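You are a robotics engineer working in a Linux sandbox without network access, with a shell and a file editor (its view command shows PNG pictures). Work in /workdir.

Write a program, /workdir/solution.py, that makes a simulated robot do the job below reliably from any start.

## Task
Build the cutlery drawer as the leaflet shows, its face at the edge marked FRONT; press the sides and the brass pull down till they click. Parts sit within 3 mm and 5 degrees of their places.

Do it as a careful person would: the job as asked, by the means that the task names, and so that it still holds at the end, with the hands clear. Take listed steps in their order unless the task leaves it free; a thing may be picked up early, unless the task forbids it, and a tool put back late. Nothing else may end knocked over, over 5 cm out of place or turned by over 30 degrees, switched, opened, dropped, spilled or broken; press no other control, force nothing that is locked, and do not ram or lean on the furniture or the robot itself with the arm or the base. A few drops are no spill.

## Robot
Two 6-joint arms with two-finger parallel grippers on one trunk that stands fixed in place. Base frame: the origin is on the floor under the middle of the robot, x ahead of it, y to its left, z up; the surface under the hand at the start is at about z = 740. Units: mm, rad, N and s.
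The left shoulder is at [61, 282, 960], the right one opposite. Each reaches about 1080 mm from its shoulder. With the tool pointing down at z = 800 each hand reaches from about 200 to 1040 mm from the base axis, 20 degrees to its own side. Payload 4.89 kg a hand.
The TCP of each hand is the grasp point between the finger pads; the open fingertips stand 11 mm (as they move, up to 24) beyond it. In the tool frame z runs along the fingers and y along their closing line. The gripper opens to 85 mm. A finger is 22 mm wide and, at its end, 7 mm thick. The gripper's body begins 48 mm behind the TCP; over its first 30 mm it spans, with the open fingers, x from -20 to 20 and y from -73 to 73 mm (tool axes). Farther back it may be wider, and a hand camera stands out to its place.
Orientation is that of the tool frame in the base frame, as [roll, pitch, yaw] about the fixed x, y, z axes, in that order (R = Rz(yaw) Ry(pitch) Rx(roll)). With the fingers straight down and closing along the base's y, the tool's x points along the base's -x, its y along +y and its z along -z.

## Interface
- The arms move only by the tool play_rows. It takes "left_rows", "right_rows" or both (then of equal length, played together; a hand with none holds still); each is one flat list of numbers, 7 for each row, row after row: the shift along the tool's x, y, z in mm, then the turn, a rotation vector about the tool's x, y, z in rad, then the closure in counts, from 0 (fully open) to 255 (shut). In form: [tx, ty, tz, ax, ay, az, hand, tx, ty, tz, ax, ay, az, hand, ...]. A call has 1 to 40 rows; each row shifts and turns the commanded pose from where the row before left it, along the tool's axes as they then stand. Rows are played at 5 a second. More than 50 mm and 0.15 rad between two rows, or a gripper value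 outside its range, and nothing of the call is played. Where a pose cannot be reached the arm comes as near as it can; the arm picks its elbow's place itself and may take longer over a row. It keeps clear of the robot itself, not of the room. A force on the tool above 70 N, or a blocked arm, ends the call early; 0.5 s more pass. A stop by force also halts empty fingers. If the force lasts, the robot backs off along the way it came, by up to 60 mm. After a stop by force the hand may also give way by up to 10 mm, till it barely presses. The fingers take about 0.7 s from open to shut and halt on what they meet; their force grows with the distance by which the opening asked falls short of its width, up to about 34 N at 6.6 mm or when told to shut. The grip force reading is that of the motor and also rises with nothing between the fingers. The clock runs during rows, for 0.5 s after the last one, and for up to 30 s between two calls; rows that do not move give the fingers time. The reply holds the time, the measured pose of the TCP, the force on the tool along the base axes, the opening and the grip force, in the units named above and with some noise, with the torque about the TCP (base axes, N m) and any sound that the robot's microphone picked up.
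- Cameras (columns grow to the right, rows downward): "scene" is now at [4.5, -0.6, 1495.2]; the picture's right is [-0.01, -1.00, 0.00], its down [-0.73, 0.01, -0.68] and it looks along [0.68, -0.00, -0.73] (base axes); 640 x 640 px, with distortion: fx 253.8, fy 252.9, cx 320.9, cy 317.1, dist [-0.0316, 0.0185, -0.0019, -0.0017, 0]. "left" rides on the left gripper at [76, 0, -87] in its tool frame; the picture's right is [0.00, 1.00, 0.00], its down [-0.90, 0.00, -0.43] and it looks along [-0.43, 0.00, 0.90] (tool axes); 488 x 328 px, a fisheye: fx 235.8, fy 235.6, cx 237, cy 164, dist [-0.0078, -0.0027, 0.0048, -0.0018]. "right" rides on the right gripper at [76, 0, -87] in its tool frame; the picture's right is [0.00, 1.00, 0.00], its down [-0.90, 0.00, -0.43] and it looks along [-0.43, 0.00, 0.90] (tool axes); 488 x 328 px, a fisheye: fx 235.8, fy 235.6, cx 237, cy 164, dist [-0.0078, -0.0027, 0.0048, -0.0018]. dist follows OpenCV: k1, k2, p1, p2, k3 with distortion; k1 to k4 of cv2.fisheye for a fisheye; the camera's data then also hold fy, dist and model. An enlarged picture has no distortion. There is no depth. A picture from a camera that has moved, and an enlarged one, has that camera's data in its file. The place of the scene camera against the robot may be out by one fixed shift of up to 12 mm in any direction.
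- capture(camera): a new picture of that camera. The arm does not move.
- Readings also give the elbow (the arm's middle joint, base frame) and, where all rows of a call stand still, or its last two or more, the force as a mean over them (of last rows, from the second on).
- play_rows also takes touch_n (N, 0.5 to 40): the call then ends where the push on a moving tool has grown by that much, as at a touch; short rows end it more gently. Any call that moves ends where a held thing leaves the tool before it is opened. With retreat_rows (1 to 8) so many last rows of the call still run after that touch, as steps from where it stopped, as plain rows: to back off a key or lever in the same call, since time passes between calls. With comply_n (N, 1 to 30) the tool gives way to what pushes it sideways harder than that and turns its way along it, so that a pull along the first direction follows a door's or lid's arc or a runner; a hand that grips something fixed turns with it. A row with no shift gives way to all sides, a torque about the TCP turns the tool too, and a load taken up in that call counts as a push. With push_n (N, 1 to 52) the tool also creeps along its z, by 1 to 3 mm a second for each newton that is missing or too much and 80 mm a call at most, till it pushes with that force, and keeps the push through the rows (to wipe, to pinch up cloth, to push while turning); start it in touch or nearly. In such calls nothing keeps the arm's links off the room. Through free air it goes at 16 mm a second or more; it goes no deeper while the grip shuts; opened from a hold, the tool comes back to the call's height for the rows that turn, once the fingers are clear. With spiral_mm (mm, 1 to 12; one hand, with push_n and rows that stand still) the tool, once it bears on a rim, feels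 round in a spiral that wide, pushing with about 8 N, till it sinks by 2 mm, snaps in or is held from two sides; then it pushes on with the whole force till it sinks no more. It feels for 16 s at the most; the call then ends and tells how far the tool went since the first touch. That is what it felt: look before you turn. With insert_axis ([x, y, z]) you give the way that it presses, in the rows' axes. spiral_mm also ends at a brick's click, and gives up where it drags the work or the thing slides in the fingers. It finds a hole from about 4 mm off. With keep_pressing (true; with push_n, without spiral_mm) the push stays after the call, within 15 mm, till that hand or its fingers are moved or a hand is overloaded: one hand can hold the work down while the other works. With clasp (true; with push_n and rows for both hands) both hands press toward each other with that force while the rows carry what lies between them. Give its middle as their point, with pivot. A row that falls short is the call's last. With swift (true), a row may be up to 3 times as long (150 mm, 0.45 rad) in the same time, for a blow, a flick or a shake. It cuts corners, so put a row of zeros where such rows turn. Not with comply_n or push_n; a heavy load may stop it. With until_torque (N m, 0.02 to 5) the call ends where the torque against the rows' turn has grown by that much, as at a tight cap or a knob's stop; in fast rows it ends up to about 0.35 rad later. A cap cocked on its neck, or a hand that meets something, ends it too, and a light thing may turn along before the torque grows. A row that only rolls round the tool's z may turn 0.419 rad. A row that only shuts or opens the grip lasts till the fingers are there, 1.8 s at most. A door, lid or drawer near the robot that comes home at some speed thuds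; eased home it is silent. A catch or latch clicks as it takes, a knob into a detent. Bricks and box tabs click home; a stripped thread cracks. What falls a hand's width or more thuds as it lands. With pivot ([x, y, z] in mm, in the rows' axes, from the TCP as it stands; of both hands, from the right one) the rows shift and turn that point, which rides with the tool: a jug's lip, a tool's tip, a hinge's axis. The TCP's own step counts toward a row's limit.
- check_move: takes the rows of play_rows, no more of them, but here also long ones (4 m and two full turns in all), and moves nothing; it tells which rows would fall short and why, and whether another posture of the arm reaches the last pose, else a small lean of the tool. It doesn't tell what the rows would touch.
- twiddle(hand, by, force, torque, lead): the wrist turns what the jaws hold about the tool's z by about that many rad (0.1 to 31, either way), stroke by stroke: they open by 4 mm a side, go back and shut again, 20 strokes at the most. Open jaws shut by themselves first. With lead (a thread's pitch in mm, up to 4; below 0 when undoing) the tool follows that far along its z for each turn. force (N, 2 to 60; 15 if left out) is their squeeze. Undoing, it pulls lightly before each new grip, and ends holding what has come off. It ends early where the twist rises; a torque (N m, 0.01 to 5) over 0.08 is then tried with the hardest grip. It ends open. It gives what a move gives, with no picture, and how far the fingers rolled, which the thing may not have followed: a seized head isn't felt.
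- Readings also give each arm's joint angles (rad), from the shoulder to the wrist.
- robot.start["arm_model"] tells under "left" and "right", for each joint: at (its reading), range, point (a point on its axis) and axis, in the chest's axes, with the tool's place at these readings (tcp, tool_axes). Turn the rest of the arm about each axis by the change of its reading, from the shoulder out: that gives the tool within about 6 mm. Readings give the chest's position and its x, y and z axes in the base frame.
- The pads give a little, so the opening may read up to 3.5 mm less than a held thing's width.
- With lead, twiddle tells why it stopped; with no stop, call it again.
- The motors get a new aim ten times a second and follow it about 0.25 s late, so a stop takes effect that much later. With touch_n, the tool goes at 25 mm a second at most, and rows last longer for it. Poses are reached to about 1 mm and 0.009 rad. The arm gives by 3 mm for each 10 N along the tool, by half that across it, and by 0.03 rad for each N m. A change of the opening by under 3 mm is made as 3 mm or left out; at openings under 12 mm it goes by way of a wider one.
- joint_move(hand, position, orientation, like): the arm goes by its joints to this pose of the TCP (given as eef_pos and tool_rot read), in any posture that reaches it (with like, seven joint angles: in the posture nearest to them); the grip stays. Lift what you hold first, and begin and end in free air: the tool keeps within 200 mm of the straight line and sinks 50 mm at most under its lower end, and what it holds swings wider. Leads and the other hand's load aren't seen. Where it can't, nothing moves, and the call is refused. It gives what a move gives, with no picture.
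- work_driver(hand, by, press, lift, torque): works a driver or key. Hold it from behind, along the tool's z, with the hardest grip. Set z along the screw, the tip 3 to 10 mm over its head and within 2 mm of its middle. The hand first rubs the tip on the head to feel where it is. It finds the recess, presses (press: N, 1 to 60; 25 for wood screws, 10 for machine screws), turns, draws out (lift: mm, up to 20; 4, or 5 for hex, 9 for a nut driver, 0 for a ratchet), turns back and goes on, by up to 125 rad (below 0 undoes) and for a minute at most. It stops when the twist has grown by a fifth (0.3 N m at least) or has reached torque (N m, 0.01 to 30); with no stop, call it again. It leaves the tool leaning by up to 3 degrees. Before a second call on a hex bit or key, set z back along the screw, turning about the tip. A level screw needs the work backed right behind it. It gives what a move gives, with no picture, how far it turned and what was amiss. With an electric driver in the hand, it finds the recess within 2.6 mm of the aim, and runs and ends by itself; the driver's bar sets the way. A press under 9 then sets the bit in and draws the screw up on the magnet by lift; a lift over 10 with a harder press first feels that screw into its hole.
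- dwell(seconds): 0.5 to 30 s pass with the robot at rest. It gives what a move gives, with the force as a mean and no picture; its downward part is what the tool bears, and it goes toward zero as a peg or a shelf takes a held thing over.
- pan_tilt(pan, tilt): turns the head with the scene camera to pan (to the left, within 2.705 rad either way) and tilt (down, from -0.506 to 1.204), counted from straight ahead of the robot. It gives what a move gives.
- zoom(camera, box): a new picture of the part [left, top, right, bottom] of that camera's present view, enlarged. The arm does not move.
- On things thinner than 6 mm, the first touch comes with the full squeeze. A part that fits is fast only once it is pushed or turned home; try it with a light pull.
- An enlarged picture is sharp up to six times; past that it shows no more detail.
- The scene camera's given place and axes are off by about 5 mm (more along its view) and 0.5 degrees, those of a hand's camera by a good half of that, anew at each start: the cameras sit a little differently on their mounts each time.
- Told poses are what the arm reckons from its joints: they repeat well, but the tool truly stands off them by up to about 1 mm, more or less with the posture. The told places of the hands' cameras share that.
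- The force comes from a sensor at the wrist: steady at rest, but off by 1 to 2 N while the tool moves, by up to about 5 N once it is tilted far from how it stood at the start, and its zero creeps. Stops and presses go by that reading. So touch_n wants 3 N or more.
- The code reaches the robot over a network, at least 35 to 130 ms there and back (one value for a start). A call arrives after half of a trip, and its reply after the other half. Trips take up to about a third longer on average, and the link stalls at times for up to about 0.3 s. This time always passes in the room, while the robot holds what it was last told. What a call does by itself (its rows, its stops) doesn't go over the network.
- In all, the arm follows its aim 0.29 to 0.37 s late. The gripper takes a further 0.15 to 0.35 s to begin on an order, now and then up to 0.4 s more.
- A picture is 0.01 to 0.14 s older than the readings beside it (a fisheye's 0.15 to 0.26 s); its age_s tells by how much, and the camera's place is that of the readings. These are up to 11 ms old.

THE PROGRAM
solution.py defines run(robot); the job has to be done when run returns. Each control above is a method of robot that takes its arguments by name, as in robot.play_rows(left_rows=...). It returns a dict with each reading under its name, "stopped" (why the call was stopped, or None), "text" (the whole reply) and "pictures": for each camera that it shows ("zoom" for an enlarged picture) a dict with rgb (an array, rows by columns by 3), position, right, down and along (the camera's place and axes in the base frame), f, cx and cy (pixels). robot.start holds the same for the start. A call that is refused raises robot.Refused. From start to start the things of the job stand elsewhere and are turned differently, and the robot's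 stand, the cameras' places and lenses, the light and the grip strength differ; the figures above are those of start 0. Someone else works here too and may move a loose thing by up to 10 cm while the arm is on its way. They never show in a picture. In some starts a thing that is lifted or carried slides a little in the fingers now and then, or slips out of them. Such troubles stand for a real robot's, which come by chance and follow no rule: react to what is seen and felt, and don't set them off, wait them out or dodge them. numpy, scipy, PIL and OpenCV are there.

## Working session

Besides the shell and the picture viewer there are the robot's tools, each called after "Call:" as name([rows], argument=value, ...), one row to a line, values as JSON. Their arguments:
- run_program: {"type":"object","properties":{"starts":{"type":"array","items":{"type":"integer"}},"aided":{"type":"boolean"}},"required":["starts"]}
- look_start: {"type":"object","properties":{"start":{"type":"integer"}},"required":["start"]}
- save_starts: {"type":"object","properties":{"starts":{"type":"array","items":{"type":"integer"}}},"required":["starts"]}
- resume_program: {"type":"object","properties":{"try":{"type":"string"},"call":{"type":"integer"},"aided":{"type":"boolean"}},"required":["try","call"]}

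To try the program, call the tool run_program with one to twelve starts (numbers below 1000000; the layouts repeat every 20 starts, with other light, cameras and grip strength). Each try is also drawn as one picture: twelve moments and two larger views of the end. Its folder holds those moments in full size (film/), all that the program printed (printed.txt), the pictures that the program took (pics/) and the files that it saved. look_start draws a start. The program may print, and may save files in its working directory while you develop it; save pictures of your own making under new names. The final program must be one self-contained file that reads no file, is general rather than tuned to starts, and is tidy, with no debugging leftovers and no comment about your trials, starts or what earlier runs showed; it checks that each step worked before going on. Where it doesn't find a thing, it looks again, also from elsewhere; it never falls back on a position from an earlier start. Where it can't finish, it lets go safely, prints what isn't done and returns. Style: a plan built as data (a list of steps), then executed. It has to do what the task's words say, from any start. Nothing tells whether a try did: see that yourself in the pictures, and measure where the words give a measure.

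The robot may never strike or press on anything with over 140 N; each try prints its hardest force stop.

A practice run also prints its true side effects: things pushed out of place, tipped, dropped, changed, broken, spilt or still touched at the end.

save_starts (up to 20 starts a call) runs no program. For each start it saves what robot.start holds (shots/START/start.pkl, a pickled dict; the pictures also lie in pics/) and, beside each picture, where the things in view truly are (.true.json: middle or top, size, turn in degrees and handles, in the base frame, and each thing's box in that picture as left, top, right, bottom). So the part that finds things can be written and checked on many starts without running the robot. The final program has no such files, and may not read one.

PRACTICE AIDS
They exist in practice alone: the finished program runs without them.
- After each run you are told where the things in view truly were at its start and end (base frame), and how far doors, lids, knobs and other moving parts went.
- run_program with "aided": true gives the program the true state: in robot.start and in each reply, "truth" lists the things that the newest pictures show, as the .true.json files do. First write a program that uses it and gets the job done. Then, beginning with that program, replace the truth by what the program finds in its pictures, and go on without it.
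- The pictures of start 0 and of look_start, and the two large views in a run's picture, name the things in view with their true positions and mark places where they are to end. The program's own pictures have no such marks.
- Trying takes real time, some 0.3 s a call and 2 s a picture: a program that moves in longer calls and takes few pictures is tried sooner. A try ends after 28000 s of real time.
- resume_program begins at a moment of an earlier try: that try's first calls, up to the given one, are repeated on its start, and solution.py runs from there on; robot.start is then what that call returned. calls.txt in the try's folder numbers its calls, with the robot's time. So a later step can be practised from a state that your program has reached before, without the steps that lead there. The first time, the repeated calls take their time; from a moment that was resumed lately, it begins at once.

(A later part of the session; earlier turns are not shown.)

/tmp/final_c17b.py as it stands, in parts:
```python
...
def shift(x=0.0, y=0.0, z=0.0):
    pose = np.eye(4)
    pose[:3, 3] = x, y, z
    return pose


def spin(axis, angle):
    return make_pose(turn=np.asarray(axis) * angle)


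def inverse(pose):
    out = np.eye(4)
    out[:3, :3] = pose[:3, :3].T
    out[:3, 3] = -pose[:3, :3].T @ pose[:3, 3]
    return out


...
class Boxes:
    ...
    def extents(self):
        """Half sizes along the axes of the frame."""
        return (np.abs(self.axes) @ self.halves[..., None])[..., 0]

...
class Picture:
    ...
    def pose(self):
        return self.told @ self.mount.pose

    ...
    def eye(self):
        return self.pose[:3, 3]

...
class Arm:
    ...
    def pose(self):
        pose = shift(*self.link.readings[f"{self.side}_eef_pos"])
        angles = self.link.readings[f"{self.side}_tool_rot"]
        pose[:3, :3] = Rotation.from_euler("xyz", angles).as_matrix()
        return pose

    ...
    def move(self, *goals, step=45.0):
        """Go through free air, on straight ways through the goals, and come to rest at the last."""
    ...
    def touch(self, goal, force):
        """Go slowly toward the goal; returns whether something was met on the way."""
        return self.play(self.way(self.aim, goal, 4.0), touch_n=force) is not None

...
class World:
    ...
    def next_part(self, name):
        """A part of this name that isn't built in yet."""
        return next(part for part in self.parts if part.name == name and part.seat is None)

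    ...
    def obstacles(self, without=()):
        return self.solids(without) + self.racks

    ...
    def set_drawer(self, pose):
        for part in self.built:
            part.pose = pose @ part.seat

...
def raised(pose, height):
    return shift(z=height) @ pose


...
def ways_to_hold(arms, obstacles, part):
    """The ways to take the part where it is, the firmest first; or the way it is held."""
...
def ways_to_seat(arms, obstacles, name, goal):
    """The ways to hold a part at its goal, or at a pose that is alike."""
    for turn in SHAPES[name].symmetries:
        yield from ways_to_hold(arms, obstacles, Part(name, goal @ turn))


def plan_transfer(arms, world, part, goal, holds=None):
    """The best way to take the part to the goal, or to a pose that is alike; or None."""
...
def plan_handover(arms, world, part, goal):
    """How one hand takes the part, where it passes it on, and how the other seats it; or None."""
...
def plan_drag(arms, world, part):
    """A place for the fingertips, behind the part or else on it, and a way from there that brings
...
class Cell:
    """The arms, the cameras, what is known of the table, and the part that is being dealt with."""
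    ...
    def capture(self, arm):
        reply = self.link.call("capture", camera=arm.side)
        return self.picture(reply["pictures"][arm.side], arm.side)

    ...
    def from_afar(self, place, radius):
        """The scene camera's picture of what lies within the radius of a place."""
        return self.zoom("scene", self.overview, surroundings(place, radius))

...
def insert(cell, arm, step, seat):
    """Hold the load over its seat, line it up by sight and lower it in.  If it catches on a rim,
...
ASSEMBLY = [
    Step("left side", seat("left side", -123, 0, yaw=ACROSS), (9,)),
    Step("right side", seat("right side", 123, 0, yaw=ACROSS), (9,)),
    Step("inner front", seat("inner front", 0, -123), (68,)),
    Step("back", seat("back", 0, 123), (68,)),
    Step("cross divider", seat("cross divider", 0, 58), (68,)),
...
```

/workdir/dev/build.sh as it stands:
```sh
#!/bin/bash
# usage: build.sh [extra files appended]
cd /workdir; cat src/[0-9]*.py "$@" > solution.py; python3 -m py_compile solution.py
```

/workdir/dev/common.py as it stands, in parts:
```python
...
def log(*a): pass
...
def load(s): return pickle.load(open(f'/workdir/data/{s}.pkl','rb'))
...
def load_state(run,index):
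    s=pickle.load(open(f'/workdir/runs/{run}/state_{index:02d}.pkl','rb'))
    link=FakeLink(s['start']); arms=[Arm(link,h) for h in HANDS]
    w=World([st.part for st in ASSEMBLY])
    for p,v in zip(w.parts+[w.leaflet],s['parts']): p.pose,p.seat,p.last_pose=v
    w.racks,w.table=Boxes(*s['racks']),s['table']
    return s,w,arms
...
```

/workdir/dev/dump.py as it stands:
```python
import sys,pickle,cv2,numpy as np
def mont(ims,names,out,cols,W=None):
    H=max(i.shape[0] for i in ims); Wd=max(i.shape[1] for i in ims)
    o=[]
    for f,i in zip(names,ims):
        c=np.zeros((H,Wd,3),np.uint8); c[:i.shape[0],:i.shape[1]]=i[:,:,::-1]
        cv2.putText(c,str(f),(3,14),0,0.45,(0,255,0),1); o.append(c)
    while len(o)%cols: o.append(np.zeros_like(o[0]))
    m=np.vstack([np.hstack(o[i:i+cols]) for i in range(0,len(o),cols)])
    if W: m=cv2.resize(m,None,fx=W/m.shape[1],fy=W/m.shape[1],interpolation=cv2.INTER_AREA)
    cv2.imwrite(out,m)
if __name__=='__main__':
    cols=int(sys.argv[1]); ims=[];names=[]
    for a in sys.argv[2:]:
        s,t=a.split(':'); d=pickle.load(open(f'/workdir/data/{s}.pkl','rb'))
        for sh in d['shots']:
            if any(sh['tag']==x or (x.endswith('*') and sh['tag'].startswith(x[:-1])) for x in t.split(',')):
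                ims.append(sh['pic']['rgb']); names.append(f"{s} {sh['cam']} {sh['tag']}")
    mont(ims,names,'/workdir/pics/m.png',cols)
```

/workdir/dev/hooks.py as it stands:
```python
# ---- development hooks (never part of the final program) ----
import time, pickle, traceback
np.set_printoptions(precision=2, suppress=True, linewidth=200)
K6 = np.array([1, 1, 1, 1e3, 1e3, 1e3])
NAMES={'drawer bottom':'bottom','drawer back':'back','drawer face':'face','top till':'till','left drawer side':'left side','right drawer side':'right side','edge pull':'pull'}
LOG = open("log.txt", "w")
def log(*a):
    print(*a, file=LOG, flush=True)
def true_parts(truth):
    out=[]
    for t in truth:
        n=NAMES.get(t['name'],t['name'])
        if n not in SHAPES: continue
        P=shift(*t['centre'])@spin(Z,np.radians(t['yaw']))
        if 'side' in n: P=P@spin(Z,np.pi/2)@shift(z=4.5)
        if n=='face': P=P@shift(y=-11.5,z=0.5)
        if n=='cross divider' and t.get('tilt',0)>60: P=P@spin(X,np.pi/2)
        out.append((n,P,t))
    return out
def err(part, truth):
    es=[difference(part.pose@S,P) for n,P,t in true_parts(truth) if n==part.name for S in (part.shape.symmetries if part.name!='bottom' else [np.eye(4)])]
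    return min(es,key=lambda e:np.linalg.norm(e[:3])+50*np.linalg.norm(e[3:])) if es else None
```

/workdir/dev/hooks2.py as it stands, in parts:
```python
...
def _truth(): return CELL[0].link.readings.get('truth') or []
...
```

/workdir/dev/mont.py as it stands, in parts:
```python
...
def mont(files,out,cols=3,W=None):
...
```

```bash
cd /workdir; ls runs/050_start281/pics | grep png | tr '\n' ' '; awk '$1>=380 {printf "%s:%s%s ", $1, $2, ($4=="play_rows"?"":"/" substr($4,1,1))}' runs/050_start281/calls.txt
```

```text
000_left.png 000_right.png 000_scene.png 004_zoom.png 005_zoom.png 006_zoom.png 007_zoom.png 008_zoom.png 009_zoom.png 012_left.png 015_left.png 018_left.png 023_right.png 026_right.png 028_right.png 033_left.png 038_right.png 042_right.png 044_right.png 054_right.png 055_zoom.png 075_left.png 079_left.png 082_left.png 092_left.png 093_zoom.png 096_left.png 097_zoom.png 116_left.png 117_zoom.png 122_left.png 124_left.png 132_left.png 133_zoom.png 138_left.png 139_zoom.png 156_left.png 157_zoom.png 163_right.png 165_right.png 172_right.png 173_zoom.png 175_right.png 176_zoom.png 188_right.png 189_zoom.png 192_right.png 194_right.png 204_right.png 205_zoom.png 206_zoom.png 210_right.png 212_right.png 219_right.png 220_zoom.png 222_right.png 223_zoom.png 235_right.png 236_zoom.png 238_right.png 241_right.png 249_right.png 250_zoom.png 252_right.png 253_zoom.png 264_right.png 265_zoom.png 270_left.png 271_zoom.png 273_left.png 281_left.png 282_zoom.png 285_left.png 286_zoom.png 301_left.png 302_zoom.png 304_left.png 305_zoom.png 307_left.png 312_left.png 313_zoom.png 314_zoom.png 318_left.png 319_zoom.png 321_left.png 329_left.png 330_zoom.png 333_left.png 334_zoom.png 349_left.png 350_zoom.png 353_left.png 354_zoom.png 356_left.png 364_left.png 365_zoom.png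 369_left.png 370_zoom.png 385_left.png 386_zoom.png 389_left.png 390_zoom.png 392_left.png 393_zoom.png 401_left.png 402_zoom.png 403_zoom.png 407_left.png 408_zoom.png 409_zoom.png 425_left.png 427_zoom.png 428_zoom.png 431_left.png 432_zoom.png 434_left.png 435_zoom.png 442_left.png 443_zoom.png 444_zoom.png 447_left.png 448_zoom.png 449_zoom.png 465_left.png 466_zoom.png 467_zoom.png 473_right.png 475_right.png 483_right.png 484_zoom.png 486_right.png 487_zoom.png 502_right.png 503_zoom.png 516_left.png 517_zoom.png 518_zoom.png 522_left.png 523_zoom.png 525_left.png 526_zoom.png 532_left.png 533_zoom.png 534_zoom.png 540_left.png 541_zoom.png 543_left.png 544_zoom.png 551_left.png 552_zoom.png 553_zoom.png 555_left.png 556_zoom.png 557_zoom.png 578_left.png 579_zoom.png 580_zoom.png 587_right.png 588_zoom.png 591_right.png 598_right.png 599_zoom.png 601_right.png 602_zoom.png 612_right.png 613_zoom.png 614_zoom.png 616_right.png 617_zoom.png 618_zoom.png 625_left.png 627_left.png 635_left.png 636_zoom.png 639_left.png 640_zoom.png 642_left.png 643_zoom.png 727_left.png 729_left.png 735_left.png 737_left.png 742_left.png 744_left.png 745_zoom.png 746_zoom.png 749_left.png 751_left.png 759_left.png 760_zoom.png 764_left.png 765_zoom.png 767_left.png 768_zoom.png 858_left.png 859_left.png 860_zoom.png 865_left.png 867_left.png 869_left.png 870_zoom.png 871_zoom.png 876_right.png 878_right.png 886_right.png 887_zoom.png 890_right.png 891_zoom.png 911_left.png 380:667.3 381:668.8 382:670.2 383:670.3/c 384:670.4/z 385:670.5/z 386:674.3 387:675.4 388:675.5/c 389:675.6/z 390:677.2 391:677.3/c 392:677.4/z 393:678.6 394:681.4 395:682.9 396:684.4 397:688.4 398:690.7 399:690.9/c 400:691.0/z 401:691.1/z 402:695.1 403:696.3 404:696.4/c 405:696.5/z 406:696.6/z 407:698.1 408:700.0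 409:700.9 410:705.3 411:707.6 412:709.5 413:710.8 414:715.2 415:717.5 416:720.2 417:722.1 418:723.6 419:725.0 420:726.1 421:726.2/c 422:726.3/z 423:726.4/z 424:731.5 425:732.6 426:733.7 427:737.6 428:738.8 429:738.9/c 430:740.4 431:740.5/c 432:741.7 433:743.8 434:745.4 435:747.5 436:755.2 437:756.3 438:756.4/c 439:756.5/z 440:758.2 441:758.3/c 442:758.4/z 443:760.9 444:762.9 445:763.8 446:768.1 447:770.4 448:772.3 449:775.5 450:779.8 451:781.5 452:783.7 453:785.0 454:786.3 455:787.4 456:787.5/c 457:787.7/z 458:797.0 459:799.0 460:800.3 461:804.8 462:806.7 463:807.8 464:813.5 465:814.8 466:816.8 467:818.1 468:820.2 469:822.1 470:822.3/c 471:822.4/z 472:822.5/z 473:839.4 474:840.7 475:840.9/c 476:841.0/z 477:842.6 478:842.7/c 479:842.8/z 480:844.1 481:846.3 482:848.4 483:849.9 484:852.7 485:852.8/c 486:852.9/z 487:853.0/z 488:854.6 489:856.1 490:857.5 491:858.8 492:860.4 493:860.5/c 494:860.6/z 495:862.5 496:862.7/c 497:862.8/z 498:864.0 499:866.2 500:868.3 501:869.8 502:874.5 503:875.6 504:875.7/c 505:875.8/z 506:875.9/z 507:878.9 508:879.0/c 509:879.1/z 510:879.3/z 511:882.0 512:883.9 513:884.8 514:889.1 515:890.5 516:893.2 517:894.1 518:895.9 519:897.2 520:899.2 521:900.5 522:902.4 523:903.7 524:905.0 525:906.4 526:907.7 527:909.0 528:910.5 529:911.8 530:911.9/c 531:912.0/z 532:912.2/z 533:918.1 534:919.2 535:920.5 536:925.9 537:927.9 538:929.0 539:929.1/c 540:929.3/z 541:930.9 542:931.0/c 543:932.2 544:934.4 545:935.9 546:937.4 547:943.0 548:944.1 549:944.2/c 550:944.3/z 551:946.8 552:946.9/c 553:947.0/z 554:949.4 555:951.3 556:952.2 557:956.6 558:958.5 559:960.4 560:962.2 561:963.5 562:964.8 563:964.9/c 564:965.0/z 565:965.1/z 566:968.1 567:968.2/c 568:968.3/z 569:968.4/z 570:974.1 571:975.2 572:976.7 573:980.6 574:981.8 575:981.9/c 576:983.6 577:983.7/c 578:984.9 579:986.0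 580:988.2 581:989.7 582:992.4 583:993.5 584:995.9 585:996.0/c 586:996.1/z 587:1001.0 588:1002.1 589:1002.2/c 590:1002.4/z 591:1004.5 592:1004.6/c 593:1004.8/z 594:1006.9 595:1008.8 596:1009.7 597:1014.0 598:1016.1 599:1017.5 600:1018.8 601:1020.4 602:1022.6 603:1023.7 604:1025.4 605:1026.7 606:1028.0 607:1029.3 608:1030.7 609:1032.0 610:1033.3 611:1034.7 612:1036.4 613:1038.3 614:1040.2 615:1041.5 616:1042.9 617:1044.2 618:1045.5 619:1046.9 620:1048.3 621:1049.6 622:1051.3 623:1054.0 624:1055.7 625:1057.0 626:1058.4 627:1059.7 628:1061.0 629:1062.3 630:1063.7 631:1065.2 632:1068.0 633:1069.2 634:1071.3 635:1072.4 636:1074.4 637:1076.8 638:1078.5 639:1079.9 640:1081.2 641:1082.5 642:1083.8 643:1085.2 644:1086.5 645:1087.8 646:1089.5 647:1091.6 648:1093.4 649:1094.8 650:1096.1 651:1097.4 652:1098.9 653:1100.2 654:1101.5 655:1102.9 656:1104.2 657:1105.9 658:1108.7 659:1109.8 660:1111.6 661:1113.0 662:1114.3 663:1115.6 664:1116.9 665:1118.2 666:1119.5 667:1121.1 668:1124.0 669:1126.1 670:1127.2 671:1129.2 672:1132.9 673:1137.2 674:1138.9 675:1139.0/c 676:1140.6 677:1140.7/c 678:1145.3 679:1146.5 680:1150.6 681:1151.7 682:1151.8/c 683:1153.4 684:1153.5/c 685:1158.1 686:1159.3 687:1163.6 688:1164.7 689:1164.8/c 690:1166.8 691:1166.9/c 692:1167.0/z 693:1167.2/z 694:1189.3 695:1194.2 696:1194.3/c 697:1195.8 698:1195.9/c 699:1197.1 700:1199.2 701:1200.8 702:1203.5 703:1204.8 704:1207.1 705:1207.2/c 706:1207.4/z 707:1210.8 708:1211.9 709:1213.0 710:1213.1/c 711:1213.2/z 712:1215.2 713:1215.3/c 714:1215.4/z 715:1217.4 716:1219.3 717:1220.2 718:1224.5 719:1226.6 720:1228.1 721:1229.4 722:1231.1 723:1233.2 724:1235.0 725:1236.3 726:1237.6 727:1238.9 728:1240.2 729:1241.5 730:1242.9 731:1244.5 732:1246.5 733:1248.4 734:1249.7 735:1251.0 736:1252.4 737:1253.7 738:1255.0 739:1256.3 740:1257.7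 741:1259.4 742:1262.1 743:1264.0 744:1265.4 745:1266.7 746:1268.0 747:1269.3 748:1270.7 749:1272.0 750:1273.5 751:1276.6 752:1278.6 753:1279.9 754:1281.2 755:1282.5 756:1283.8 757:1285.3 758:1287.6 759:1289.3 760:1290.7 761:1292.0 762:1293.3 763:1294.6 764:1296.0 765:1297.3 766:1298.6 767:1300.3 768:1304.4 769:1306.3 770:1307.6 771:1308.9 772:1310.2 773:1311.6 774:1312.9 775:1314.2 776:1315.8 777:1318.4 778:1320.3 779:1321.7 780:1323.0 781:1324.3 782:1325.7 783:1327.0 784:1328.3 785:1329.6 786:1330.9 787:1332.6 788:1334.0 789:1336.0 790:1337.3 791:1338.6 792:1339.9 793:1341.2 794:1342.6 795:1343.9 796:1345.2 797:1346.5 798:1348.3 799:1350.4 800:1351.5 801:1353.5 802:1353.6/c 803:1353.7/c 804:1353.8/z 805:1359.0 806:1360.1 807:1364.0 808:1365.1 809:1365.2/c 810:1366.8 811:1366.9/c 812:1368.8 813:1368.9/c 814:1369.0/z 815:1369.2/z 816:1393.6 817:1394.8 818:1395.7 819:1400.4 820:1400.5/c 821:1401.9 822:1402.0/c 823:1403.3 824:1405.4 825:1406.9 826:1409.6 827:1411.0 828:1413.3 829:1413.4/c 830:1413.5/z 831:1417.2 832:1418.4 833:1418.5/c 834:1418.6/z 835:1420.7 836:1422.6 837:1423.5 838:1427.8 839:1429.8 840:1431.1 841:1432.4 842:1434.2 843:1436.4 844:1438.5 845:1439.6 846:1441.5 847:1443.0 848:1445.1 849:1446.2 850:1448.2 851:1452.5 852:1453.6 853:1457.5 854:1457.7/c 855:1462.0 
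```

```bash
cd /workdir; export OMP_NUM_THREADS=1 OPENBLAS_NUM_THREADS=1; cat > dev/t_280.py <<'EOF'
exec(open('/workdir/dev/snap.py').read())
s,w,arms=load_state('048_start260',4)
w.set_drawer(shift(716,35,746)@spin(Z,np.radians(-86)))
w.next_part('cross divider').pose=shift(640,420,762.5)@spin(Z,np.radians(67))
part=w.next_part('inner front'); step=ASSEMBLY[2]
goal=w.bottom.pose@step.seat; ob=w.obstacles(without=[part])
print('table',w.table); print(np.c_[w.racks.centres,w.racks.extents()][w.racks.centres[:,1]<0])
for yaw in (-94,86):
    part.pose=shift(624,-294,746)@spin(Z,np.radians(yaw))@spin(X,np.pi/2)
    H=list(ways_to_hold(arms,ob,part)); print('holds',len(H),[(h.arm.side,round(h.cost,1),h.grasp.opening) for h in H[:6]])
    S=list(ways_to_seat(arms,ob,part.name,goal)); print('seats',len(S))
    for n,f in (('transfer',lambda:plan_transfer(arms,w,part,goal)),('handover',lambda:plan_handover(arms,w,part,goal)),('drag',lambda:plan_drag(arms,w,part))):
        t=time.time(); r=f(); print(n,r is not None,round(time.time()-t,1), r if n=='drag' else '')
EOF
python3 dev/t_280.py; cat dev/mont.py
```

```text
table [[ 552. -600.]
 [1250.  680.]]
[[ 725.11 -295.47  751.     14.2    80.03   11.  ]
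 [ 705.11 -295.52  751.     14.2    80.03   11.  ]
 [ 685.11 -295.57  751.     14.2    80.03   11.  ]
 [ 665.11 -295.62  751.     14.2    80.03   11.  ]
 [ 645.11 -295.67  751.     14.2    80.03   11.  ]
 [ 625.11 -295.72  751.     14.2    80.03   11.  ]
 [ 770.07 -295.42  751.     14.11   80.02   11.  ]
 [ 820.3  -295.58  751.     17.56   80.01   11.  ]]
holds 0 []
seats 3968
transfer False 0.3 
handover False 3.3 
drag False 10.3 None
holds 0 []
seats 3968
transfer False 0.3 
handover False 3.2 
drag False 10.1 None
import sys,cv2,numpy as np,os
def mont(files,out,cols=3,W=None):
    ims=[cv2.imread(f) for f in files]
    H=max(i.shape[0] for i in ims); Wd=max(i.shape[1] for i in ims)
    o=[]
    for f,i in zip(files,ims):
        c=np.zeros((H,Wd,3),np.uint8); c[:i.shape[0],:i.shape[1]]=i
        cv2.putText(c,os.path.basename(f)[:-4],(3,14),0,0.45,(0,255,0),1)
        o.append(c)
    while len(o)%cols: o.append(np.zeros_like(o[0]))
    m=np.vstack([np.hstack(o[i:i+cols]) for i in range(0,len(o),cols)])
    if W: m=cv2.resize(m,None,fx=W/m.shape[1],fy=W/m.shape[1],interpolation=cv2.INTER_AREA)
    cv2.imwrite(out,m)
if __name__=='__main__':
    mont(sys.argv[2:],'/workdir/pics/m.png',int(sys.argv[1]))
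```

```bash
cd /workdir/runs/050_start280/pics; python3 /workdir/dev/mont.py 3 189_right.png 190_zoom.png 191_zoom.png 007_zoom.png 006_zoom.png 005_zoom.png
```

```text
(no output)
```

View /workdir/pics/m.png

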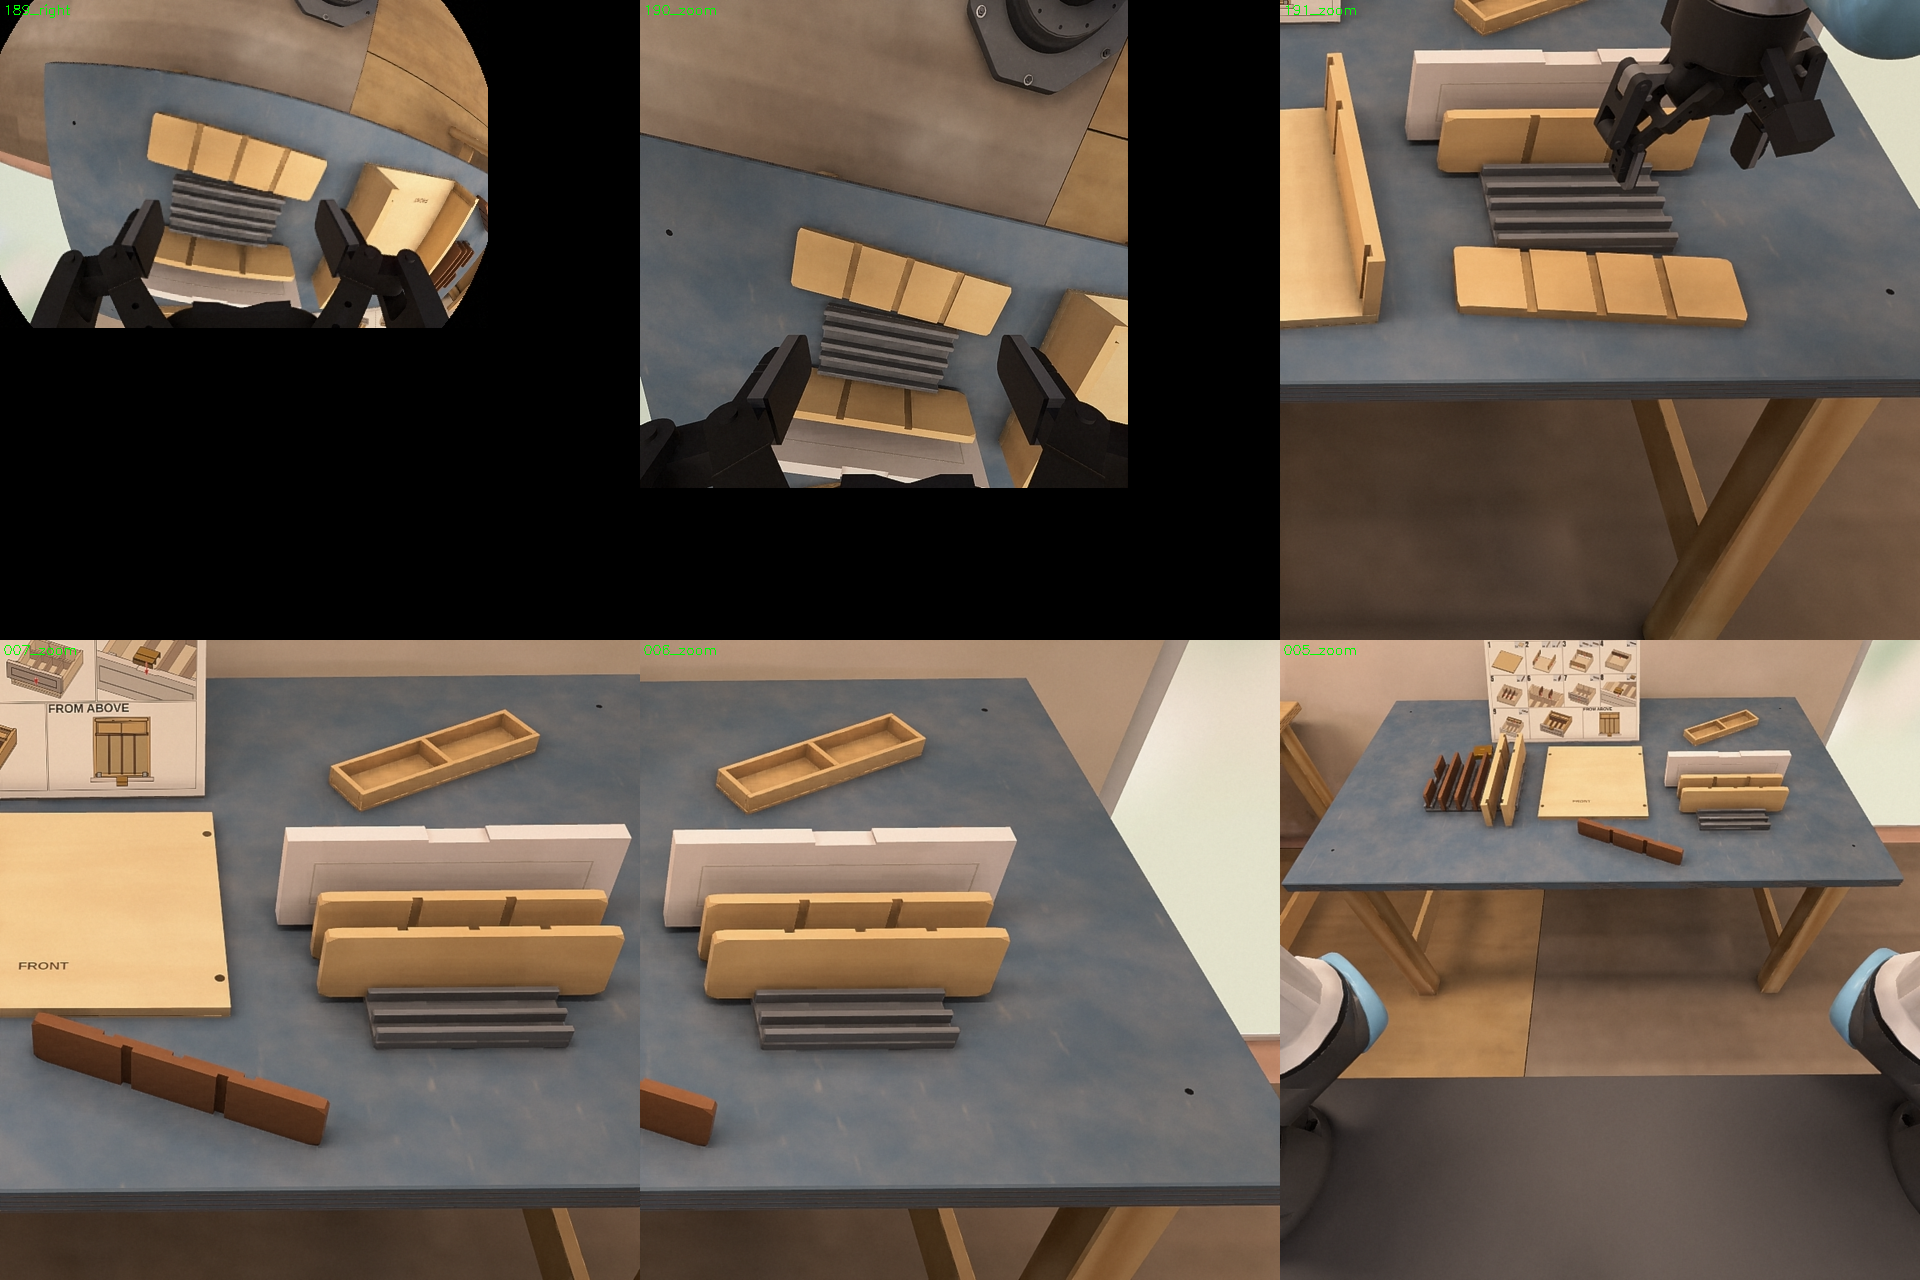

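```bash
cd /workdir/runs/050_start281/pics; python3 - <<'EOF'
import sys; sys.path.insert(0,'/workdir/dev')
from mont import mont
mont('601_right.png 602_zoom.png 612_right.png 613_zoom.png 614_zoom.png 618_zoom.png 625_left.png 627_left.png 635_left.png 636_zoom.png 642_left.png 643_zoom.png'.split(),'/workdir/pics/m.png',4,2000)
EOF
```

```text
(no output)
```

View /workdir/pics/m.png

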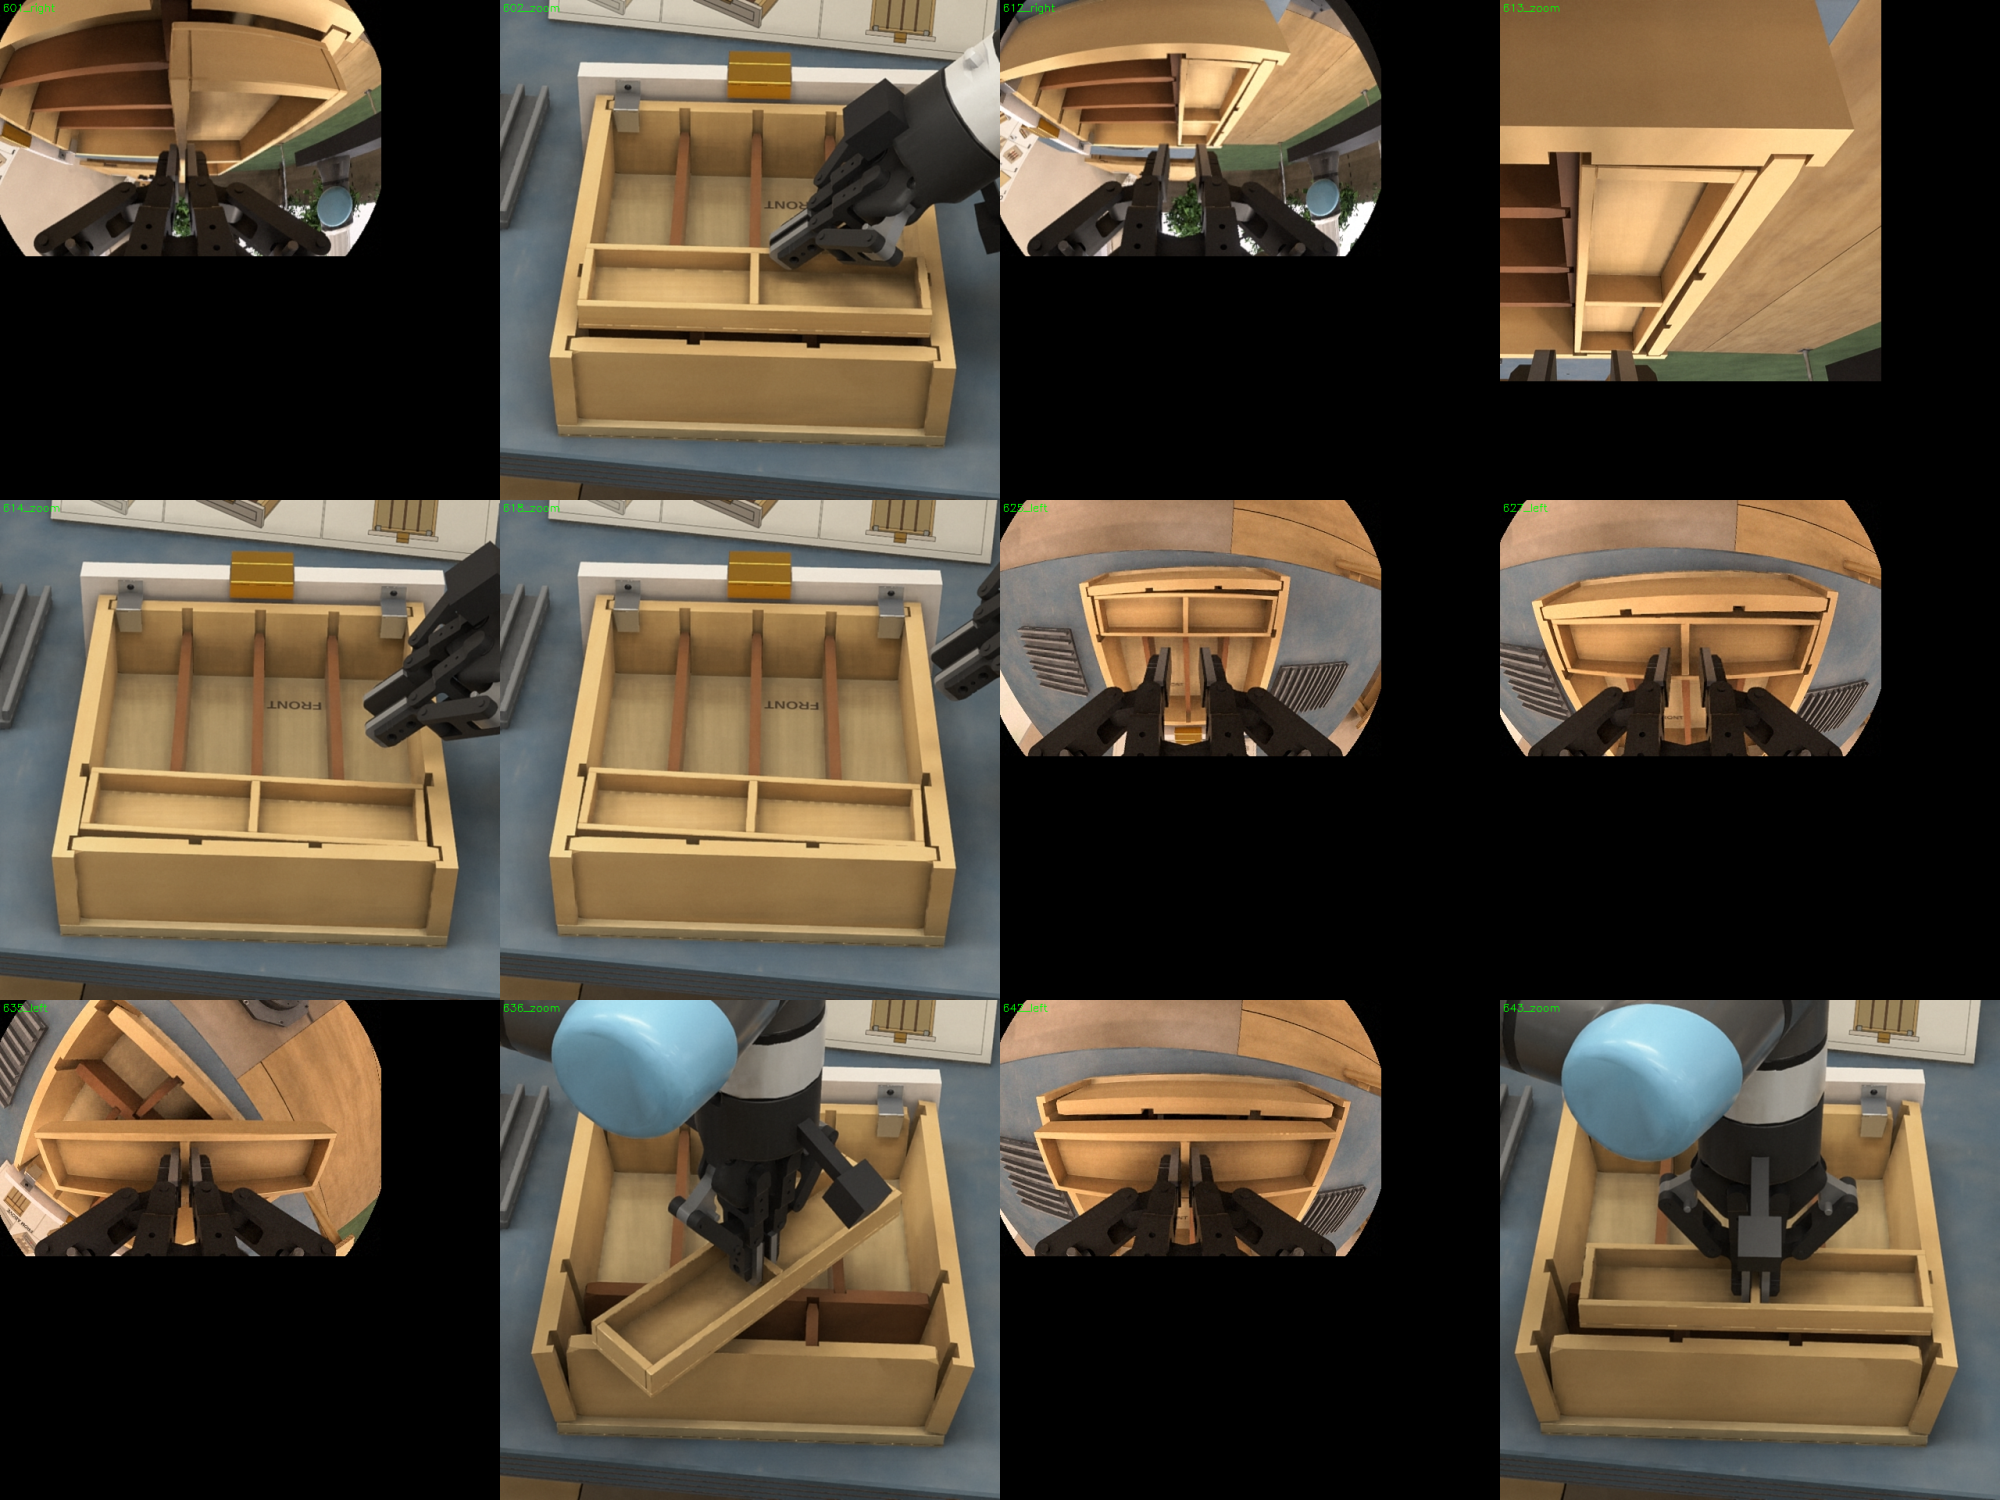

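```bash
cd /workdir; cat > dev/x_281.py <<'EOF'
def run(robot):
    s = pickle.load(open('/workdir/runs/048_start261/state_14.pkl', 'rb'))['start']
    log('START', robot.start['text'])
    robot.start = {**s, **robot.start, 'pictures': s['pictures'], 'arm_model': s['arm_model']}
    cell = Cell(robot, [st.part for st in ASSEMBLY]); arm = cell.arms[0]; arm.closure = 255
    def look(tag):
        cell.from_afar(np.array([720., 60, 790]), 200); T = list(_truth()); cell.capture(arm)
        log(tag, 'tcp', arm.pose[:3, 3], 'force', arm.force, 'moment', arm.link.readings['left_moment'], 'open', arm.opening)
        for t in T:
            if any(k in t['name'] for k in ('till', 'side', 'cross', 'bottom')): log('    ', t['name'], t['centre'], t['yaw'], t.get('tilt'))
    look('closed')
    start = arm.aim
    log('lift', arm.touch(raised(start, 39), 15)); look('lifted')
    arm.move(raised(start, 48)); look('raised')
    p = arm.aim[:3, 3]
    arm.move(shift(*p) @ spin(Z, 0.8) @ shift(*-p) @ arm.aim); look('turned')
EOF
bash dev/build.sh dev/hooks.py dev/hooks2.py dev/x_281.py; python3 - <<'EOF'
exec(open('/workdir/dev/common.py').read())
import json
for n in '601_right 612_right 625_left 627_left 635_left 639_left 642_left'.split():
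    d=json.load(open(f'/workdir/runs/050_start281/pics/{n}.json')); T=np.eye(4); T[:3]=np.column_stack([d[k] for k in ("right","down","along","position")])
    M=np.eye(4); M[:3]=np.column_stack([[0,1,0],[-np.cos(.445),0,-np.sin(.445)],[-np.sin(.445),0,np.cos(.445)],[76,0,-87]])
    P=T@inverse(M); print(n,P[:3,3],'z',P[:3,2],'y',P[:3,1])
EOF
```

```text
601_right [680.05  24.95 860.16] z [-0.05  0.7  -0.71] y [-1.   -0.08  0.  ]
612_right [683.82 -34.53 891.05] z [-0.05  0.7  -0.71] y [-1.   -0.08  0.  ]
625_left [649.21  57.22 935.34] z [ 0. -0. -1.] y [-0.04  1.   -0.  ]
627_left [654.13  57.64 849.77] z [ 0. -0. -1.] y [-0.04  1.   -0.  ]
635_left [651.77  55.88 875.78] z [ 0. -0. -1.] y [-0.76  0.64 -0.  ]
639_left [652.91  54.68 853.81] z [-0.02 -0.   -1.  ] y [-0.08  1.   -0.  ]
642_left [654.52  44.6  853.71] z [-0.02 -0.   -1.  ] y [-0.08  1.   -0.  ]
```

Call:
resume_program(try="050_start281", call=581, aided=true)

```text
start 281: the program ran to its end; ended at 998 s after 12 calls; force stops 0; side effects: dr till is still touched; picture: runs/051_start281/film.png
truly, at the start (base frame, mm): drawer bottom middle [852.0, 54.0, 746.0], turned 90.0 degrees; inner front middle [775.0, -245.0, 784.0], turned -90.0 degrees; drawer back middle [820.0, -245.0, 784.0], turned -90.0 degrees; cross divider middle [660.0, -167.0, 762.0], turned -74.0 degrees; long divider middle [865.0, 360.0, 772.0], turned 0.0 degrees; long divider middle [865.0, 398.0, 772.0], turned 0.0 degrees; long divider middle [865.0, 436.0, 772.0], turned 0.0 degrees; short divider middle [819.0, 474.0, 772.0], turned 0.0 degrees; short divider middle [911.0, 474.0, 772.0], turned 0.0 degrees; drawer face middle [882.0, -245.0, 797.0], turned -90.0 degrees; top till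 middle [1107.0, -232.0, 751.0], turned 157.0 degrees; left drawer side middle [865.0, 319.0, 779.0], turned -90.0 degrees; right drawer side middle [865.0, 275.0, 779.0], turned -90.0 degrees; edge pull middle [1070.0, 344.0, 748.0], turned -2.0 degrees
truly, at the end (base frame, mm): drawer bottom middle [740.0, 62.0, 746.0], turned 94.0 degrees; inner front middle [864.0, 70.0, 786.0], turned 94.0 degrees; drawer back middle [618.0, 53.0, 786.0], turned 94.0 degrees; cross divider middle [683.0, 55.0, 778.0], turned 94.0 degrees; long divider middle [777.0, 5.0, 774.0], turned 5.0 degrees; long divider middle [773.0, 63.0, 774.0], turned 5.0 degrees; long divider middle [769.0, 121.0, 775.0], turned 5.0 degrees; short divider middle [653.0, 15.0, 774.0], turned 2.0 degrees; short divider middle [648.0, 93.0, 774.0], turned 2.0 degrees; drawer face middle [874.0, 71.0, 790.0], turned 94.0 degrees; top till middle [654.0, 56.0, 858.0], turned -42.0 degrees; left drawer side middle [749.0, -67.0, 783.0], turned 94.0 degrees; right drawer side middle [731.0, 190.0, 783.0], turned 94.0 degrees; edge pull middle [896.0, 72.0, 829.0], turned 94.0 degrees
```

```bash
cd /workdir; cat runs/051_start281/log.txt | cut -c1-260; ls runs/051_start281/pics | grep png | tail -12; cp /tmp/final_c17b.py solution.py
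```

```text
START time_s: 989.7
left_eef_pos: [654.2, 57.1, 828.0]
left_tool_rot: [-3.14, 0.005, -3.101]
left_force: [-0.8, -0.6, 2.5]
left_mean force: [-0.32, -0.09, 1.26]
left_moment: [-0.04, -0.09, 0.06]
left_gripper_width: 6.0
left_grasp_force: 56.8
left_joint angles: [0.354, 0.663, 0.0, 1.522, 2.19, 1.571, 0.394]
left_elbow: [303.1, 323.3, 1295.1]
right_eef_pos: [420.7, -680.4, 1030.3]
right_tool_rot: [-3.14, 0.003, 3.138]
right_force: [0.0, 0.7, 0.1]
right_mean force: [0.25, 0.31, 0.37]
right_moment: [-0.08, 0.01, -0.02]
right_gripper_width: 18.8
right_grasp_force: 0.0
right_joint angles: [-0.932, -0.126, 0.0, 1.979, 1.857, 1.569, -0.929]
right_elbow: [34.0, -373.0, 1381.9]
left joints allow a turn about the tool's z of: [3.316, -2.618]
chest position: [-0.1, 0.1, 960.0]
chest axes: [[1.0, 0.0, 0.0001], [0.0, 1.0, 0.0], [-0.0001, 0.0, 1.0]]
head pan, tilt: [0.113, 0.623]
heard: pop, pop
closed tcp [654.2  57.1 828. ] force [-0.8 -0.6  2.5] moment [-0.04, -0.09, 0.06] open 6.0
     drawer bottom [740.0, 62.0, 746.0] 94.0 0
     cross divider [683.0, 55.0, 777.0] 94.0 0
     top till [654.0, 56.0, 810.0] -88.0 1
     left drawer side [749.0, -67.0, 783.0] 94.0 10
     right drawer side [731.0, 190.0, 783.0] 94.0 9
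lift False
lifted tcp [653.9  57.5 865.8] force [ 0.4  0.7 -1.1] moment [-0.1, 0.06, 0.0] open 6.0
     drawer bottom [740.0, 62.0, 746.0] 94.0 0
     cross divider [683.0, 55.0, 778.0] 94.0 0
     top till [653.0, 57.0, 848.0] -88.0 1
     left drawer side [749.0, -67.0, 783.0] 94.0 10
     right drawer side [731.0, 190.0, 783.0] 94.0 9
raised tcp [653.8  57.3 875.4] force [ 0.5  1.2 -1.6] moment [-0.16, 0.07, 0.0] open 6.0
     drawer bottom [740.0, 62.0, 746.0] 94.0 0
     cross divider [683.0, 55.0, 778.0] 94.0 0
     top till [653.0, 57.0, 858.0] -88.0 1
     left drawer side [749.0, -67.0, 783.0] 94.0 10
     right drawer side [731.0, 190.0, 783.0] 94.0 9
turned tcp [654.2  57.2 875.2] force [ 0.1  0.7 -1.7] moment [-0.1, 0.02, 0.0] open 6.0
     drawer bottom [740.0, 62.0, 746.0] 94.0 0
     cross divider [683.0, 55.0, 778.0] 94.0 0
     top till [654.0, 56.0, 858.0] -42.0 1
     left drawer side [749.0, -67.0, 783.0] 94.0 10
     right drawer side [731.0, 190.0, 783.0] 94.0 9
633_zoom.png
634_left.png
636_zoom.png
637_left.png
640_zoom.png
641_left.png
643_zoom.png
644_left.png
```

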